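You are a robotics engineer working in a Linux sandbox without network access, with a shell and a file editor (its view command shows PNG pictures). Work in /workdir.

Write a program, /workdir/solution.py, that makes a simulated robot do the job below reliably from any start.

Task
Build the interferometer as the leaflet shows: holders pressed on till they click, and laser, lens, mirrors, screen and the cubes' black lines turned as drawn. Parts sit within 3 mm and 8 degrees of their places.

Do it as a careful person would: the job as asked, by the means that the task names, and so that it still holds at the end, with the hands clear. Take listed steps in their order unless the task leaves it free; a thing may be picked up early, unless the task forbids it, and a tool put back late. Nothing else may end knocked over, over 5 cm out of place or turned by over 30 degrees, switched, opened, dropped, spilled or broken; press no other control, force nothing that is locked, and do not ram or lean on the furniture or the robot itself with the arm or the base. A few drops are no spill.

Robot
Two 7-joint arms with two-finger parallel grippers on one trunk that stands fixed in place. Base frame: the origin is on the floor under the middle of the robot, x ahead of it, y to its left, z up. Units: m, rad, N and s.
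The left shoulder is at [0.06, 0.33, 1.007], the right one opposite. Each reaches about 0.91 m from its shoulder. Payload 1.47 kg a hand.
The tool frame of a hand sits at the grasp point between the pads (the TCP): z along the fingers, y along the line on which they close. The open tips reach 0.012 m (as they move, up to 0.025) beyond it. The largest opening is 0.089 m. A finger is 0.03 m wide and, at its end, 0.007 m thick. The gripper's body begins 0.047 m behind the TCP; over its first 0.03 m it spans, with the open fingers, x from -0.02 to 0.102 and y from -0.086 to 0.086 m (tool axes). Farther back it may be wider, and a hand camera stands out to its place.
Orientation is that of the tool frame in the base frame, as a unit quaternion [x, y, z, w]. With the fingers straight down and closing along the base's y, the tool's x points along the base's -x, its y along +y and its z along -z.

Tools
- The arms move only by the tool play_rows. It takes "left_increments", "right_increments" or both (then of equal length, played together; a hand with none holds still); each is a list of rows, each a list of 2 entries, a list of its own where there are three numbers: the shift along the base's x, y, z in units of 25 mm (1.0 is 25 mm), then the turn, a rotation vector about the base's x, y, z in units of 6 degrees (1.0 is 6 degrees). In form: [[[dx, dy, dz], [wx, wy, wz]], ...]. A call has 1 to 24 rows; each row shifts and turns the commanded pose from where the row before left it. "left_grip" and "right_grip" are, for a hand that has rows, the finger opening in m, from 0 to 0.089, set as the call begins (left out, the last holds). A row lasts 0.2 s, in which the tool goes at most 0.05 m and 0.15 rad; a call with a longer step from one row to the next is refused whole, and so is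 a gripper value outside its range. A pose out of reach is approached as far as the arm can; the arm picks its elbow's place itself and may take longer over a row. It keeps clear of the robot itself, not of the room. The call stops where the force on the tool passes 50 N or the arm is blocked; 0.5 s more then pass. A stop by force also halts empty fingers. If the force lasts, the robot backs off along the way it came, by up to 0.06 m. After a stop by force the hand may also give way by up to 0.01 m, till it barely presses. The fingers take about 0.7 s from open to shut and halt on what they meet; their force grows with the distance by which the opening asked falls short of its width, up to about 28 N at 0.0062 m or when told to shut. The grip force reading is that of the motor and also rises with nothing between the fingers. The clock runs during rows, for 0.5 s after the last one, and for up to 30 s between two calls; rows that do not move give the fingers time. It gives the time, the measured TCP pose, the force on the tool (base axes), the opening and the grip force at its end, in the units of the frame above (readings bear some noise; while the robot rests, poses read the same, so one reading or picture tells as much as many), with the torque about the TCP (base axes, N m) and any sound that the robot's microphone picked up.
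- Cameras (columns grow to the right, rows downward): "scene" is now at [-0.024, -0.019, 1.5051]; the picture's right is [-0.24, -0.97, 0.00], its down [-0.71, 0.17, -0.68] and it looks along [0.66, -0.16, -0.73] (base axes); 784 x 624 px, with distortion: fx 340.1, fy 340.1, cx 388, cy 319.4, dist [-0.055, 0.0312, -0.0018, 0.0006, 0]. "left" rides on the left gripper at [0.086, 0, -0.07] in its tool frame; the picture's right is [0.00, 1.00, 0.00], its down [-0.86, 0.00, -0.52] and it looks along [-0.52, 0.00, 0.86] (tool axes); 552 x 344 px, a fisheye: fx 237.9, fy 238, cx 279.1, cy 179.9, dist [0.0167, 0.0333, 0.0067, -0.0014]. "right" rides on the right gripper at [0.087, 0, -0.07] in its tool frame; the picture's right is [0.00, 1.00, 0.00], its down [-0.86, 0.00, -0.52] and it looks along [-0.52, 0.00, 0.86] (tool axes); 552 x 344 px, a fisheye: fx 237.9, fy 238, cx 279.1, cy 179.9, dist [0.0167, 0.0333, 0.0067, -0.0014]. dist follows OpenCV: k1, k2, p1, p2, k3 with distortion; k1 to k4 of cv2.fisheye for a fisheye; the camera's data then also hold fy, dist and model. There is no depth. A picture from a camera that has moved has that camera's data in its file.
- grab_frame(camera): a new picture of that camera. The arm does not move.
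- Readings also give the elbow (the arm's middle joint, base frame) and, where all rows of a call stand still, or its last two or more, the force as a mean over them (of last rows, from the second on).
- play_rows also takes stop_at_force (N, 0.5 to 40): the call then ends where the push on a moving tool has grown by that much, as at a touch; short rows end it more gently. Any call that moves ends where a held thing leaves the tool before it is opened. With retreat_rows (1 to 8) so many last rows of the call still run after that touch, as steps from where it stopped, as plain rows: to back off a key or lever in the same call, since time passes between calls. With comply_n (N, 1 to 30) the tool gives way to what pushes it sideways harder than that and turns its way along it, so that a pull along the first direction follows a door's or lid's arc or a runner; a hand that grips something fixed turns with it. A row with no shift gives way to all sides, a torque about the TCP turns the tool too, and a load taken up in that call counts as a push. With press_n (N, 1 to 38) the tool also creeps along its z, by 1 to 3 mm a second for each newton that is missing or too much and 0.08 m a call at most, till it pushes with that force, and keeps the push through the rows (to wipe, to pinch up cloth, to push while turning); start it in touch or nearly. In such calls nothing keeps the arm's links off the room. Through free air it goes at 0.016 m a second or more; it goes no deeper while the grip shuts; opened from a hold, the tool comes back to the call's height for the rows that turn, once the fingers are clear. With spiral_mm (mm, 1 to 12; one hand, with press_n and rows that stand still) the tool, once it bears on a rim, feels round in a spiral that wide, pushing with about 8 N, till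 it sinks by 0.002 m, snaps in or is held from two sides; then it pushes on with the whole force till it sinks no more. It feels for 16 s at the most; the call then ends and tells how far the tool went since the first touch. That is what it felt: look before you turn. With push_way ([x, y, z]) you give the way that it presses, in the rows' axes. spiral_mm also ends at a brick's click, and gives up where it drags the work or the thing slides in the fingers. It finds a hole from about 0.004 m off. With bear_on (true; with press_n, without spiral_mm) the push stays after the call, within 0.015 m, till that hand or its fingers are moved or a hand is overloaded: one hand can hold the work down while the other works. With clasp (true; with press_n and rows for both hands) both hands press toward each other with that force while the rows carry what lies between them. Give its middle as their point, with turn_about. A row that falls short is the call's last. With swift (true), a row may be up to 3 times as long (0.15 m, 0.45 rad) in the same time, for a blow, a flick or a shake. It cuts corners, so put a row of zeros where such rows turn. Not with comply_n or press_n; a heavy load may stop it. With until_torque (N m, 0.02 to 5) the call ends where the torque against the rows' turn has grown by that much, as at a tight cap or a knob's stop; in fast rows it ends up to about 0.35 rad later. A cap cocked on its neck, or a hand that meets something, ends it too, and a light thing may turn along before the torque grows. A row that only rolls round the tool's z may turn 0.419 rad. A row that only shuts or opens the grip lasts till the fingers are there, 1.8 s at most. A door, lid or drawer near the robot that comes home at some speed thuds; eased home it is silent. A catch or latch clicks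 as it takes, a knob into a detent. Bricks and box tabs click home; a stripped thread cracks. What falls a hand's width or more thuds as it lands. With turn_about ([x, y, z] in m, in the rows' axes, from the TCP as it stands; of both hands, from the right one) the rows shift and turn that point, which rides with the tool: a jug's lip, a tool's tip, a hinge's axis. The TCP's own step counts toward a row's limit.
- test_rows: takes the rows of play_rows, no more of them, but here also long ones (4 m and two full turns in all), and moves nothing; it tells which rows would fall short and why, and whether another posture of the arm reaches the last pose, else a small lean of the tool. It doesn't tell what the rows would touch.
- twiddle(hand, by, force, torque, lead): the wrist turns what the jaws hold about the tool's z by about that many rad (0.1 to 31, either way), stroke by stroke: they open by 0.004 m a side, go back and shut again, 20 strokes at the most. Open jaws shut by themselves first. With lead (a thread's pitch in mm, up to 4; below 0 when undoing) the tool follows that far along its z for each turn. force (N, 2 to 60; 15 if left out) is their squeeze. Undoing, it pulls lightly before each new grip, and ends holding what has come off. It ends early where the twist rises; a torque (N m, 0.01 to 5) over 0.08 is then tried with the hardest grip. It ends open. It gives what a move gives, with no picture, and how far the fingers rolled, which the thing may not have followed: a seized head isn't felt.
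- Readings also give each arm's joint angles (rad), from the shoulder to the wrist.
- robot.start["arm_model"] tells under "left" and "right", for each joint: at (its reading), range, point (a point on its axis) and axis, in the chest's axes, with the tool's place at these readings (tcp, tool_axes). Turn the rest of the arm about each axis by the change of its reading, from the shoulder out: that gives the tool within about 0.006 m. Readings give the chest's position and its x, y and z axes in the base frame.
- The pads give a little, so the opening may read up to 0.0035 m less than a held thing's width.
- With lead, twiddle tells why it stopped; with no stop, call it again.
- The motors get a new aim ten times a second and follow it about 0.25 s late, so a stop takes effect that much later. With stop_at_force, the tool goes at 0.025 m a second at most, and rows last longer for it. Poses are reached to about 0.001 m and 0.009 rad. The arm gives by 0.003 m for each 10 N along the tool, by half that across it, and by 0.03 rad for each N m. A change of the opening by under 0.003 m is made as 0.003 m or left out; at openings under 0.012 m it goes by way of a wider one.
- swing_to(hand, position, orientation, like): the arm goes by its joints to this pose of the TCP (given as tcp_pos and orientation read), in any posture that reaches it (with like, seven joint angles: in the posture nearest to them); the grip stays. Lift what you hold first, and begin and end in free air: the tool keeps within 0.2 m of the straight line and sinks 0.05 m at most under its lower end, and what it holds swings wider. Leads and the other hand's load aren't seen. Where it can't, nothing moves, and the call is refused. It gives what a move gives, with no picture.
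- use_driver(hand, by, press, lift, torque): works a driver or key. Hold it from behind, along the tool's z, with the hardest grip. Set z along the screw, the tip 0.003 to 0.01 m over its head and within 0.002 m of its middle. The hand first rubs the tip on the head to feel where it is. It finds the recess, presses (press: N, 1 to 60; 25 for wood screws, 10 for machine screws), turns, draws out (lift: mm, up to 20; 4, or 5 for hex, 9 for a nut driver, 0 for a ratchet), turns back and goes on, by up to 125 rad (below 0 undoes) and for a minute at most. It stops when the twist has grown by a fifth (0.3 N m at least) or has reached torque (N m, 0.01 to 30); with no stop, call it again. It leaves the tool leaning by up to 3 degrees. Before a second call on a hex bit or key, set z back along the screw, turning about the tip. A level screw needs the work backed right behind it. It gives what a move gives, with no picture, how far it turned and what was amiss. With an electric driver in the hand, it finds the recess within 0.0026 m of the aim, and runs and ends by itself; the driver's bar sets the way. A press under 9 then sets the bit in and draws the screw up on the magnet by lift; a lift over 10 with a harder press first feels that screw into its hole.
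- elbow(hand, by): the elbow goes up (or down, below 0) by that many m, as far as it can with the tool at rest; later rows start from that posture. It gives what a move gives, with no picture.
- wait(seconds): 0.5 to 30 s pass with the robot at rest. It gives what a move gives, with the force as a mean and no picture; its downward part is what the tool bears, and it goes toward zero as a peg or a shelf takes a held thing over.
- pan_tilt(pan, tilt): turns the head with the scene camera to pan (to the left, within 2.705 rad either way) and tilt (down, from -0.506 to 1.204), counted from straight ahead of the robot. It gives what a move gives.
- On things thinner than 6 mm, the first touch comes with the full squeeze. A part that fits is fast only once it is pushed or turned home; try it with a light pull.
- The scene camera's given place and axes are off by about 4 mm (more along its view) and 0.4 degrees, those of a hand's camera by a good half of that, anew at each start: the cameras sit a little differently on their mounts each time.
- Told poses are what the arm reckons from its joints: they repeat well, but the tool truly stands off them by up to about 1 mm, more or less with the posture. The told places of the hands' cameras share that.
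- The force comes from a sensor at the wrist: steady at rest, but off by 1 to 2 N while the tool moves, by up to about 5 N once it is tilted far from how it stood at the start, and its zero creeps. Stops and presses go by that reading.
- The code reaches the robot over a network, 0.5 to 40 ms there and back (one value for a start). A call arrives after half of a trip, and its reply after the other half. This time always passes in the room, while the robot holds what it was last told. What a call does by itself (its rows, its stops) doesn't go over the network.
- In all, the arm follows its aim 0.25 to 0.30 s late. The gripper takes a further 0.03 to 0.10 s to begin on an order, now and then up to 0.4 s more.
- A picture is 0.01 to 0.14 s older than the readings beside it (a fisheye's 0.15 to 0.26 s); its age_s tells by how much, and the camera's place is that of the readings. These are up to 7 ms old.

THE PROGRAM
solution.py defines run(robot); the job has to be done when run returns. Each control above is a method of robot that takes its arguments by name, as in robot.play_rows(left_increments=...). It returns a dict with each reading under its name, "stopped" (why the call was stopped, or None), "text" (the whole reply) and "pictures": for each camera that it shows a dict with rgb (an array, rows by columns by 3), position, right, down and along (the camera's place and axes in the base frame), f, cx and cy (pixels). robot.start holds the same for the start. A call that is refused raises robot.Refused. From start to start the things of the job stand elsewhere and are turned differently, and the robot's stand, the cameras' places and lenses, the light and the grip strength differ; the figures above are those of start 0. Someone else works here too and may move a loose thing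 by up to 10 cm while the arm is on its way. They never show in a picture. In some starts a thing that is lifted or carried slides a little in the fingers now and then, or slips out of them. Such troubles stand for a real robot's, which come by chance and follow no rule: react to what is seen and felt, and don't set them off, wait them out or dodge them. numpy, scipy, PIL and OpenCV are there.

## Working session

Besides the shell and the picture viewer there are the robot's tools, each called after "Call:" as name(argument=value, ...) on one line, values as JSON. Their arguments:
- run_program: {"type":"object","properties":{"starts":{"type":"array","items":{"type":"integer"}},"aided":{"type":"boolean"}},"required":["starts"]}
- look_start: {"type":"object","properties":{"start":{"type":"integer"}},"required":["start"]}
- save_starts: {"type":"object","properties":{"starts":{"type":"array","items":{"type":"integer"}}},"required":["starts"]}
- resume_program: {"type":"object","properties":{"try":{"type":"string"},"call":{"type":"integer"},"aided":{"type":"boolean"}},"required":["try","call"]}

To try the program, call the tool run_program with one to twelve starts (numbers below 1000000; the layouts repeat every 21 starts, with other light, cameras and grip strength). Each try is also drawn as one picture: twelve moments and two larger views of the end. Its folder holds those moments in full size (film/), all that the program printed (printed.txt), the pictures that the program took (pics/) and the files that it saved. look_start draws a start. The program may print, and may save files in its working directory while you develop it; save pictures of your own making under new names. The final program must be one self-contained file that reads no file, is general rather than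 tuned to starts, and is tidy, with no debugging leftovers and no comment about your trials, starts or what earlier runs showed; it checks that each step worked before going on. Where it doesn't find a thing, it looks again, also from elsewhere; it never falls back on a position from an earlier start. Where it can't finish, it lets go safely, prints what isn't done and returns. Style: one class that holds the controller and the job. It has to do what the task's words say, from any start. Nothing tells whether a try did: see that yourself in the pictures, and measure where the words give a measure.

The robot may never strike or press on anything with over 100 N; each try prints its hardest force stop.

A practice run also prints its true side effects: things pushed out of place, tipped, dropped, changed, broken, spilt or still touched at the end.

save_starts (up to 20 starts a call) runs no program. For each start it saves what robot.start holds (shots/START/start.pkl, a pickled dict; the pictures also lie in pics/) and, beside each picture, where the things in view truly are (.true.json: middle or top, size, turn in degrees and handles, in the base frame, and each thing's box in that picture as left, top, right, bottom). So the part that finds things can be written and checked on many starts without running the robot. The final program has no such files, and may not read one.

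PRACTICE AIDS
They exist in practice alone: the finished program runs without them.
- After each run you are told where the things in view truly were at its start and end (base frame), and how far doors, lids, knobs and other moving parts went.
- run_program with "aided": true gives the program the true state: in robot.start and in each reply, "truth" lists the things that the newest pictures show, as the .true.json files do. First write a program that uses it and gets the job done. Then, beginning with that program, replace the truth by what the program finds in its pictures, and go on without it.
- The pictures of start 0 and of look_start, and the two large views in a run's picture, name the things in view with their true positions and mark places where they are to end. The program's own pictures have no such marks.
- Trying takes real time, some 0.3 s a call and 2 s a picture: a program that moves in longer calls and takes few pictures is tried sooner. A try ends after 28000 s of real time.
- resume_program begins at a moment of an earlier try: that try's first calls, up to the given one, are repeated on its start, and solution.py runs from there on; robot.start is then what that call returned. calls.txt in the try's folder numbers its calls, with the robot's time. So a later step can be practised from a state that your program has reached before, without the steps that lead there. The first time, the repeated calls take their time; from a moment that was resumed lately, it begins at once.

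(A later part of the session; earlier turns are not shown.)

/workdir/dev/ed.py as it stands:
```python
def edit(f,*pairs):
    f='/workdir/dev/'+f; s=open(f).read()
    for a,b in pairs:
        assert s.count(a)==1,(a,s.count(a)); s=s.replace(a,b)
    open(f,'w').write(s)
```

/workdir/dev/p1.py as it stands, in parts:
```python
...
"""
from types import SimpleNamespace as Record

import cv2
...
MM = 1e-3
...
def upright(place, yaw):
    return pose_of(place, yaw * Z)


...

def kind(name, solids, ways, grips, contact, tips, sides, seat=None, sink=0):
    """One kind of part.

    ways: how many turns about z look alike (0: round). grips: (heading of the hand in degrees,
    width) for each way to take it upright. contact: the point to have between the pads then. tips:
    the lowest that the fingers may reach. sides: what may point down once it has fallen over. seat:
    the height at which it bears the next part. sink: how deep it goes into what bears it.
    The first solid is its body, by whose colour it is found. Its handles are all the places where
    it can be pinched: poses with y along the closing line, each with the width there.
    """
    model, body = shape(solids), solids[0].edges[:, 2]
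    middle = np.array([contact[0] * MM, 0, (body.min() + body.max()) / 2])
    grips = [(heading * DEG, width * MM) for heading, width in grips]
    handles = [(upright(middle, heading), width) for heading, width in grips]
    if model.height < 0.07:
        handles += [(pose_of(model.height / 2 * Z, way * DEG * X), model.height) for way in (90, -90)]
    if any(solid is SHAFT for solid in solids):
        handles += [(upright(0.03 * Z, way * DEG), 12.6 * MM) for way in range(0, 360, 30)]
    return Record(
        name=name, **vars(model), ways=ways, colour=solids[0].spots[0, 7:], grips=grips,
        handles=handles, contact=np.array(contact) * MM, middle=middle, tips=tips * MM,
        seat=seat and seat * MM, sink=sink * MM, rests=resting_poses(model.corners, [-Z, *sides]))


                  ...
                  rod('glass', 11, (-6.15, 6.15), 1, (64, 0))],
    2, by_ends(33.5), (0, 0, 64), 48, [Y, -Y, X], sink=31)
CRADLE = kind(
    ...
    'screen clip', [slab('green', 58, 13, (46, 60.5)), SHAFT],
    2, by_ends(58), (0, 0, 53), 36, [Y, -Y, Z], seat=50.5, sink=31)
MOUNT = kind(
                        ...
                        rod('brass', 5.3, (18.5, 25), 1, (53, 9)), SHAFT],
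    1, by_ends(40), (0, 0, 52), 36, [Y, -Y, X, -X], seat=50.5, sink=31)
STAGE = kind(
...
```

```bash
cd /workdir && ls runs data && for r in runs/012*; do python3 dev/brief.py $(basename $r) | grep -v '^holder' | cut -c1-330; done
```

```text
data:
013_start1
013_start10
013_start2
013_start3
013_start4
013_start6
013_start7
013_start8
ds1.pkl
ds10.pkl
ds2.pkl
ds3.pkl
ds4.pkl
ds6.pkl
ds7.pkl
ds8.pkl
fit1.pkl
fit10.pkl
fit2.pkl
fit3.pkl
fit4.pkl
fit6.pkl
fit7.pkl
fit8.pkl

runs:
002_start0
003_start19
004_start19
005_start5
006_start5
007_start21
007_start22
007_start23
007_start24
007_start25
007_start26
007_start27
007_start28
007_start29
007_start30
007_start31
007_start32
008_start0
009_start26
010_start21
010_start26
010_start30
011_start21
011_start26
012_start26
012_start33
012_start34
012_start35
013_start1
013_start10
013_start2
013_start3
013_start4
013_start6
013_start7
013_start8
#### 012_start26
 BOARD(-5,-0,-0) SURVEY
lenspos@lens A.69 L2 .53 .52 S.72 P[6.5:-0T 34.1:8] C.61
lasercr@laser A.80 L15 .76 .76 S.68 P[34.8:0T] C.80
screenc@screen A.81 L0 .60 .61 S.70 .55 .56 G(-0.2,0.2|8.7) P[7.6:-1T 7.2:-0T] !! it does not go home
screenc@screen !! it cannot be put in as it is held
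screenc@screen PUT_AWAY SET_DOWN .60 .68 .67 .67 P[6.1:0T 6.0:0T] !! it does not go home !! it does not go home
screenc@screen PUT_AWAY SET_DOWN .49 .67 G(0.2,-0.2|-9.3) P[15.7:-0T 35.4:5]
screenc@screen A.79 L0 .25 .60 G(0.0,6.7|-0.0) S.68 P[35.8:0T] C.69
cubetab@second A.84 L20 .77 .77 S.64 P[35.4:0T] C.78
cubetab@firstc A.85 L0 .58 .58 S.72 P[0.1:-0 35.1:0T] C.80
kinemat@farmir A.65 L0 .61 .63 S.70 P[36.6:0T] C.66
kinemat@nearmi A.63 L0 !! stopped in row 6 (right hand): the held thing left the tool
kinemat@nearmi any.48 any.49 found 0.49 at [675 -40 761] up [0.96 0.00 0.29] !! none was found that can be taken
kinemat@nearmi !! none was found that can be taken
kinemat@nearmi !! none was found that can be taken
kinemat@nearmi !! none was found that can be taken
kinemat@nearmi !! none was found that can be taken
kinemat@nearmi !! none was found that can be taken
kinemat@nearmi !! none was found that can be taken
kinemat@nearmi !! none was found that can be taken
kinemat@nearmi !! none was found that can be taken
kinemat@nearmi !! none was found that can be taken
kinemat@nearmi !! none was found that can be taken
#265 t525
#### 012_start33
 BOARD(9,-3,-0) BOARD(-9,-4,-0) BOARD(2,7,0) SURVEY
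#153 t452
#### 012_start34
 BOARD(-2,-8,0) BOARD(-6,7,-0) BOARD(7,-0,0) SURVEY
#177 t434
#### 012_start35
 SURVEY
lenspos@lens A.64 L15 .56 .56 S.70 P[33.9:0T] C.58
lasercr@laser A.80 L28 .78 .78 S.72 P[0.0:-1 0.8:-0 36.4:0T] C.78
screenc@screen A.77 L15 .63 .63 S.65 .63 .68 G(-0.1,0.1|-2.2) P[8.3:-0T 8.2:-0T] !! it does not go home
screenc@screen .60 .61 S.65 P[37.1:3] C.69
cubetab@second A.82 L32 .73 .83 S.00(-3.5,0.5,-0.0|0.0) P[8.2:-0T 35.8:3] C.76
cubetab@firstc A.81 L0 .49 .55 S.70 P[35.3:0T] C.80
kinemat@farmir A.52 L13 .58 .60 S.64 .57 .57 P[8.4:0T 8.9:-0T] !! it does not go home
kinemat@farmir .61 .60 S.65 .63 .64 P[8.0:0T 8.5:-0T] !! it does not go home
kinemat@farmir PUT_AWAY SET_DOWN .51 .51 P[35.6:0T]
kinemat@farmir A.59 L5 .61 .62 G(-1.5,0.4|-1.1) S.64 P[-1.3:-1 0.0:-1 8.4:-1T 35.7:3] C.60(-0.1,0.6,-1.6|0.7)
kinemat@nearmi A.71(-0.6,1.8,-0.4|0.6) L0 .59 .59 S.65 .62 .62 P[7.0:-0T 7.4:-1T] !! it does not go home
kinemat@nearmi .59 .59 S.65 P[7.4:-1T 35.1:5] C.63(-0.0,1.7,-0.8|-0.1)
beamspl@second A.74 L0 .71 .71 S.76 P[8.9:0T] C.75
beamspl@firstc A.81 L2 .66 .65 S.76 P[9.5:0T] C.72
laser@laser A.78 L0 .32 .32 S.79 P[10.4:5] C.74
screen@screen A.63 L13 .68 .64 S.66 P[0.1:-0 0.9:-0 14.9:4] C.71(0.3,4.0,0.7|1.4) C.62(-0.0,3.8,-1.1|0.1)
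mirrors@farmir A.67 A.24(-0.0,-6.2,-0.1|-1.0) L0 .47 .64 G(-1.0,6.3|-0.2) S.67 P[0.0:-0 0.4:-1 17.0:-1] !! it does not go home
mirrors@farmir !! it cannot be put in as it is held
mirrors@farmir PUT_AWAY SET_DOWN .47 .78 G(-0.4,-5.8|-2.8) P[13.6:5]
mirrors@farmir A.80(0.5,2.5,-0.3|-0.2) A.25(-0.4,-2.5,-0.3|-0.3) L0 !! it cannot be put in as it is held
mirrors@farmir !! it cannot be put in as it is held
mirrors@farmir PUT_AWAY SET_DOWN .55 .67 G(-1.0,-0.1|-3.7) P[12.9:-0T]
mirrors@farmir A.68 A.38(5.1,1.2,0.0|1.7) L2 !! it cannot be put in as it is held
mirrors@farmir !! it cannot be put in as it is held
mirrors@farmir PUT_AWAY SET_DOWN .22 .23 P[12.4:0T]
mirrors@farmir A.26(-0.5,-0.1,-0.1|10.8) A.37(0.3,1.4,-0.2|15.6) A.24(0.4,-6.6,0.1|11.0) A.76(0.9,2.4,-0.2|-16.0) A.30(-0.4,-2.0,-0.2|14.1) A.39(0.4,2.0,-0.2|12.4) A.24(-0.7,-1.6,-0.3|-12.6) A.76(0.7,1.6,-0.3|-12.4) !! it keeps moving
mirrors@farmir A.29(-0.5,-1.5,-0.2|15.4) A.38(0.5,1.6,-0.2|13.0) A.25(-0.9,-1.4,-0.2|-13.7) A.77(0.9,1.3,-0.3|-13.5) A.30(-0.8,-1.2,-0.1|14.9) A.49(0.9,2.1,-0.2|-12.9) A.25(1.0,-8.7,-0.1|12.5) A.76(0.6,1.4,-0.2|14.2) !! it keeps moving
mirrors@farmir A.29(-0.5,-0.1,-0.0|14.3) A.37(0.4,-2.0,0.0|-0.0) A.23(0.5,-4.1,-0.0|7.3) A.85(0.5,-2.6,-0.2|-0.9) A.29(-0.5,0.4,0.1|15.5) A.39(0.5,-0.3,-0.0|14.5) A.24(0.6,-6.0,0.0|10.0) A.78(0.5,0.2,-0.2|-15.0) !! it keeps moving
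#407 t785
```

View /workdir/start0/pics/000_scene.png

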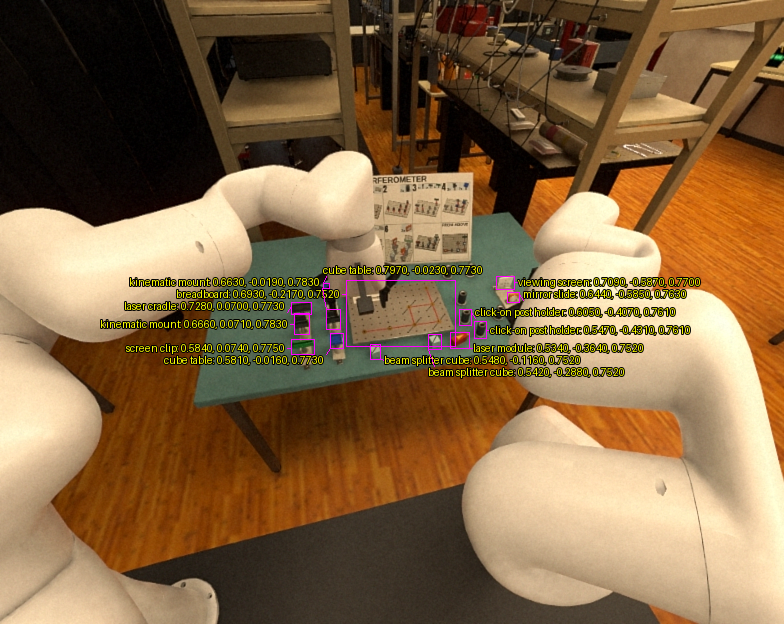

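```bash
cd /workdir && awk '/== kinematic mount@far/{c++} c==1' runs/012_start35/log.txt | cut -c1-170 | head -40; echo ....; awk '/== mirror slide@far/{c++} c>=1&&c<=3' runs/012_start35/log.txt | cut -c1-170 | head -50
```

```text
== kinematic mount@far mirror
- approach
  #201 t380 19 [665.2 63.0 864.4] e [0.4 -0.3 -0.5] F [-0.3 -0.2 0.5] M [0.00 -0.01 0.01] w54.1    
  #202 look 40
    board (0.4 -0.2 -0.1 | -0.1 -0.1 0.0)
    locate kinematic mount 0.52 (0.7 -0.6 -0.1 | -0.8 0.3 0.3)
    plan lean 13 width 40.0 cost 1.9 
- take
  #203 t384 15 [665.1 62.1 806.8] e [0.2 -0.3 -0.0] F [-0.2 -0.1 0.2] M [-0.03 -0.01 0.00] w54.1 T   
  #204 t386 3 [665.0 62.2 807.0] e [0.1 -0.2 0.2] F [-0.1 0.3 0.4] M [0.01 0.00 0.01] w39.6    
- carry
  #205 t391 24 [733.3 -287.0 883.9] e [0.4 0.4 -0.2] F [-0.1 0.0 -0.7] M [-0.04 0.00 0.00] w39.6    
  #206 look 41
    board (-0.4 0.2 0.4 | -0.0 0.0 -0.0)
    like 0.58
    like 0.60
    grip change [0.1 -1.4 0.2] contact [-1.2 0.2 0.3]
    locate holder 0.64 (0.8 0.4 0.5 | 0.3 -0.2 1.3)
- lower
  #207 t393 3 [734.1 -286.1 867.6] e [0.5 0.2 0.6] F [0.0 -0.1 -0.5] M [-0.03 0.03 0.00] w39.6    
  #208 t394 9 [733.5 -286.7 859.2] e [-0.1 -0.4 31.2] F [-0.9 -0.3 0.3] M [-0.05 0.08 0.00] w39.6 T stopped in row 4 TOUCH  
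  #209 t395 8 [733.8 -286.5 858.7] e [0.2 -0.2 30.7] F [0.1 -0.3 -0.3] M [0.00 0.05 0.00] w39.6 T stopped in row 3 TOUCH  
  #210 look 42
    board (0.6 0.0 1.0 | 0.0 -0.0 -0.0)
    like 0.57
    like 0.57
    grip change [-0.2 -1.3 0.1] contact [-0.1 0.2 0.2]
!! ['kinematic mount@far mirror', 'lower'] it does not go home
- recover
  #211 t397 7 [734.0 -286.5 929.7] e [0.2 0.0 0.5] F [-0.2 -0.2 -0.4] M [-0.02 0.00 0.00] w39.6    
....
== mirror slide@far mirror
- approach
  #320 t584 18 [623.4 -589.9 822.5] e [-4.9 3.7 -1.0] F [-0.9 -0.1 -0.2] M [-0.02 -0.13 -0.01] w45.5    
  #321 look 69
    locate mirror slide 0.67 (0.3 0.5 -0.1 | -0.0 -0.1 0.6)
    locate mirror slide 0.24 (-0.0 -6.2 -0.1 | 0.0 0.0 -1.0)
    plan lean 0 width 32.0 cost 0.0 
- take
  #322 t588 12 [626.4 -592.1 780.6] e [-2.4 1.9 -0.3] F [0.0 0.1 -0.1] M [-0.04 0.00 -0.01] w45.5 T   
  #323 t589 2 [626.4 -592.1 780.8] e [-2.4 1.9 -0.1] F [0.0 -0.1 -0.2] M [-0.01 0.00 0.00] w45.5    
  #324 t590 2 [627.0 -593.2 780.4] e [-1.8 0.8 -0.5] F [-0.6 0.1 0.2] M [-0.04 -0.08 0.00] w45.5    
  #325 t591 2 [628.3 -593.9 780.7] e [-0.5 0.1 -0.2] F [-0.3 0.1 -0.4] M [-0.05 -0.04 0.00] w45.5    
  #326 t592 3 [628.3 -593.9 780.8] e [-0.3 0.1 -0.0] F [-0.2 0.1 -0.3] M [-0.04 -0.02 -0.01] w32.0    
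- carry
  #327 t597 23 [729.6 -288.8 888.0] e [-0.2 0.5 0.3] F [-0.4 0.3 -0.6] M [-0.07 -0.04 0.00] w32.0    
  #328 look 70
    board (0.6 -0.7 -1.4 | -0.1 0.1 0.1)
    like 0.47
    like 0.64
    grip change [-0.1 -0.2 -0.2] contact [-1.0 -0.3 6.3]
    locate kinematic mount 0.67 (-0.0 -0.7 -0.2 | -0.3 0.0 0.1)
- lower
  #329 t599 3 [729.2 -289.8 874.8] e [-1.0 -0.1 0.2] F [-0.4 0.2 -0.5] M [-0.06 -0.05 0.00] w32.0    
  #330 t600 2 [730.5 -288.9 874.8] e [0.3 0.8 0.2] F [-0.5 0.3 -0.4] M [-0.06 -0.07 0.00] w32.0    
  #331 t601 2 [730.0 -289.9 874.4] e [-0.2 -0.2 -0.2] F [-0.4 -0.1 -0.7] M [-0.01 -0.04 0.00] w32.0    
  #332 t602 5 [729.9 -289.6 857.8] e [-0.3 0.1 -0.3] F [-0.6 -0.1 -0.7] M [-0.01 -0.08 -0.01] w32.0 T   
!! ['mirror slide@far mirror', 'lower'] it does not go home
- recover
  #333 t604 7 [729.8 -289.4 925.9] e [-0.4 0.3 0.1] F [-0.2 0.2 -0.5] M [-0.06 -0.02 -0.01] w32.0    
== mirror slide@far mirror
- carry
!! ['mirror slide@far mirror', 'carry'] it cannot be put in as it is held
- recover
  #334 t605 2 [729.9 -289.6 925.9] e [-0.3 0.1 0.1] F [-0.2 0.3 -0.8] M [-0.07 -0.02 -0.01] w32.0    
== mirror slide@far mirror
- put_away
- set_down
  #335 t610 22 [666.8 -474.5 813.3] e [0.3 -0.1 0.6] F [-0.4 0.3 -0.2] M [-0.06 -0.05 -0.01] w32.0    
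  #336 look 71
    board (-0.4 0.1 -0.2 | 0.1 -0.1 -0.1)
    like 0.47
    like 0.78
    grip change [-0.0 -2.8 -0.2] contact [-0.4 -0.0 -5.8]
- lower
  #337 t612 4 [666.2 -473.8 788.7] e [-0.2 0.4 -0.2] F [-0.1 0.2 -0.2] M [-0.06 0.00 0.00] w32.0    
  #338 t614 5 [667.6 -474.6 775.1] e [1.2 -0.4 2.7] F [-1.9 0.4 4.6] M [-0.02 -0.04 0.00] w32.0 T   
- release
  #339 t614 2 [666.8 -474.2 775.3] e [0.4 0.0 0.2] F [-0.5 0.2 0.7] M [-0.06 -0.01 0.00] w32.0    
  #340 t616 3 [666.8 -474.1 775.3] e [0.4 0.1 0.2] F [-0.2 0.3 0.1] M [-0.07 -0.02 0.00] w46.0    
  #341 t618 7 [666.6 -474.2 819.7] e [0.2 0.0 0.2] F [-0.4 -0.2 -0.4] M [-0.01 -0.05 -0.01] w46.0    
```

```bash
cd /workdir && cat dev/ed.py && cat > /tmp/e1.py <<'EOF'
import sys; sys.path.insert(0,'/workdir/dev')
from ed import edit
edit('p1.py',
("from types import SimpleNamespace as Record\n", "import heapq\nfrom itertools import islice\nfrom types import SimpleNamespace as Record\n"),
("def kind(name, solids, ways, grips, contact, tips, sides, seat=None, sink=0):", "def kind(name, solids, ways, grips, contact, tips, sides, seat=None, sink=0, faces=None):"),
("""    the height at which it bears the next part. sink: how deep it goes into what bears it.
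    The first solid""", """    the height at which it bears the next part. sink: how deep it goes into what bears it. faces:
    the point and width for a further pinch along y.
    The first solid"""),
("""    if model.height < 0.07:
""", """    if faces:
        handles += [(upright(np.multiply(faces[0], MM), way), faces[1] * MM) for way in (0, np.pi)]
    if model.height < 0.07:
"""),
("(0, 0, 64), 48, [Y, -Y, X], sink=31)", "(0, 0, 64), 48, [Y, -Y, X], sink=31, faces=((0, 0, 64), 12))"),
("(0, 0, 53), 36, [Y, -Y, Z], seat=50.5, sink=31)", "(0, 0, 53), 36, [Y, -Y, Z], seat=50.5, sink=31, faces=((0, 0, 53), 13))"),
("[Y, -Y, X, -X], seat=50.5, sink=31)", "[Y, -Y, X, -X], seat=50.5, sink=31, faces=((6, 8.5, 53), 33))"),
)
EOF
python3 /tmp/e1.py; grep -n "^LENS\|^MOUNT" -A5 dev/p1.py | head -30; cat dev/t34.py
```

```text
def edit(f,*pairs):
    f='/workdir/dev/'+f; s=open(f).read()
    for a,b in pairs:
        assert s.count(a)==1,(a,s.count(a)); s=s.replace(a,b)
    open(f,'w').write(s)
235:LENS = kind(
236-    'lens post', [rod('dark', 16.75, (-6, 6), 1, (64, 0)), SHAFT,
237-                  rod('glass', 11, (-6.15, 6.15), 1, (64, 0))],
238-    2, by_ends(33.5), (0, 0, 64), 48, [Y, -Y, X], sink=31, faces=((0, 0, 64), 12))
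239-CRADLE = kind(
240-    'laser cradle', [slab('dark', 58, 26, (46, 57)), SHAFT],
--
245:MOUNT = kind(
246-    'kinematic mount', [slab('dark', 40, 16, (46, 59)), box('dark', (-15, 15), (8, 15), (46, 76)),
247-                        rod('brass', 5.3, (18.5, 25), 1, (70, -9)),
248-                        rod('brass', 5.3, (18.5, 25), 1, (53, 9)), SHAFT],
249-    1, by_ends(40), (0, 0, 52), 36, [Y, -Y, X, -X], seat=50.5, sink=31, faces=((6, 8.5, 53), 33))
250-STAGE = kind(
from ds import *
ims=[]
for a in sys.argv[1:]:
    s,i,*js=map(int,a.split(':')); D=dataset(s); d=D['drops'][i]
    try: sc,P=pickle.load(open(f'/workdir/data/fit{s}.pkl','rb'))[i]; dr=[(K[d['kind']],P,(255,0,255))]
    except Exception: sc,dr=0,[]
    for j in js or (3,6):
        v=mk(d['views'][j],D['err']); ims.append(label(crop(v,np.array(d['true'][:3]),.05,280,dr if j!=6 else []),'%s %.2f'%(a,sc)))
grid(ims,4)
```

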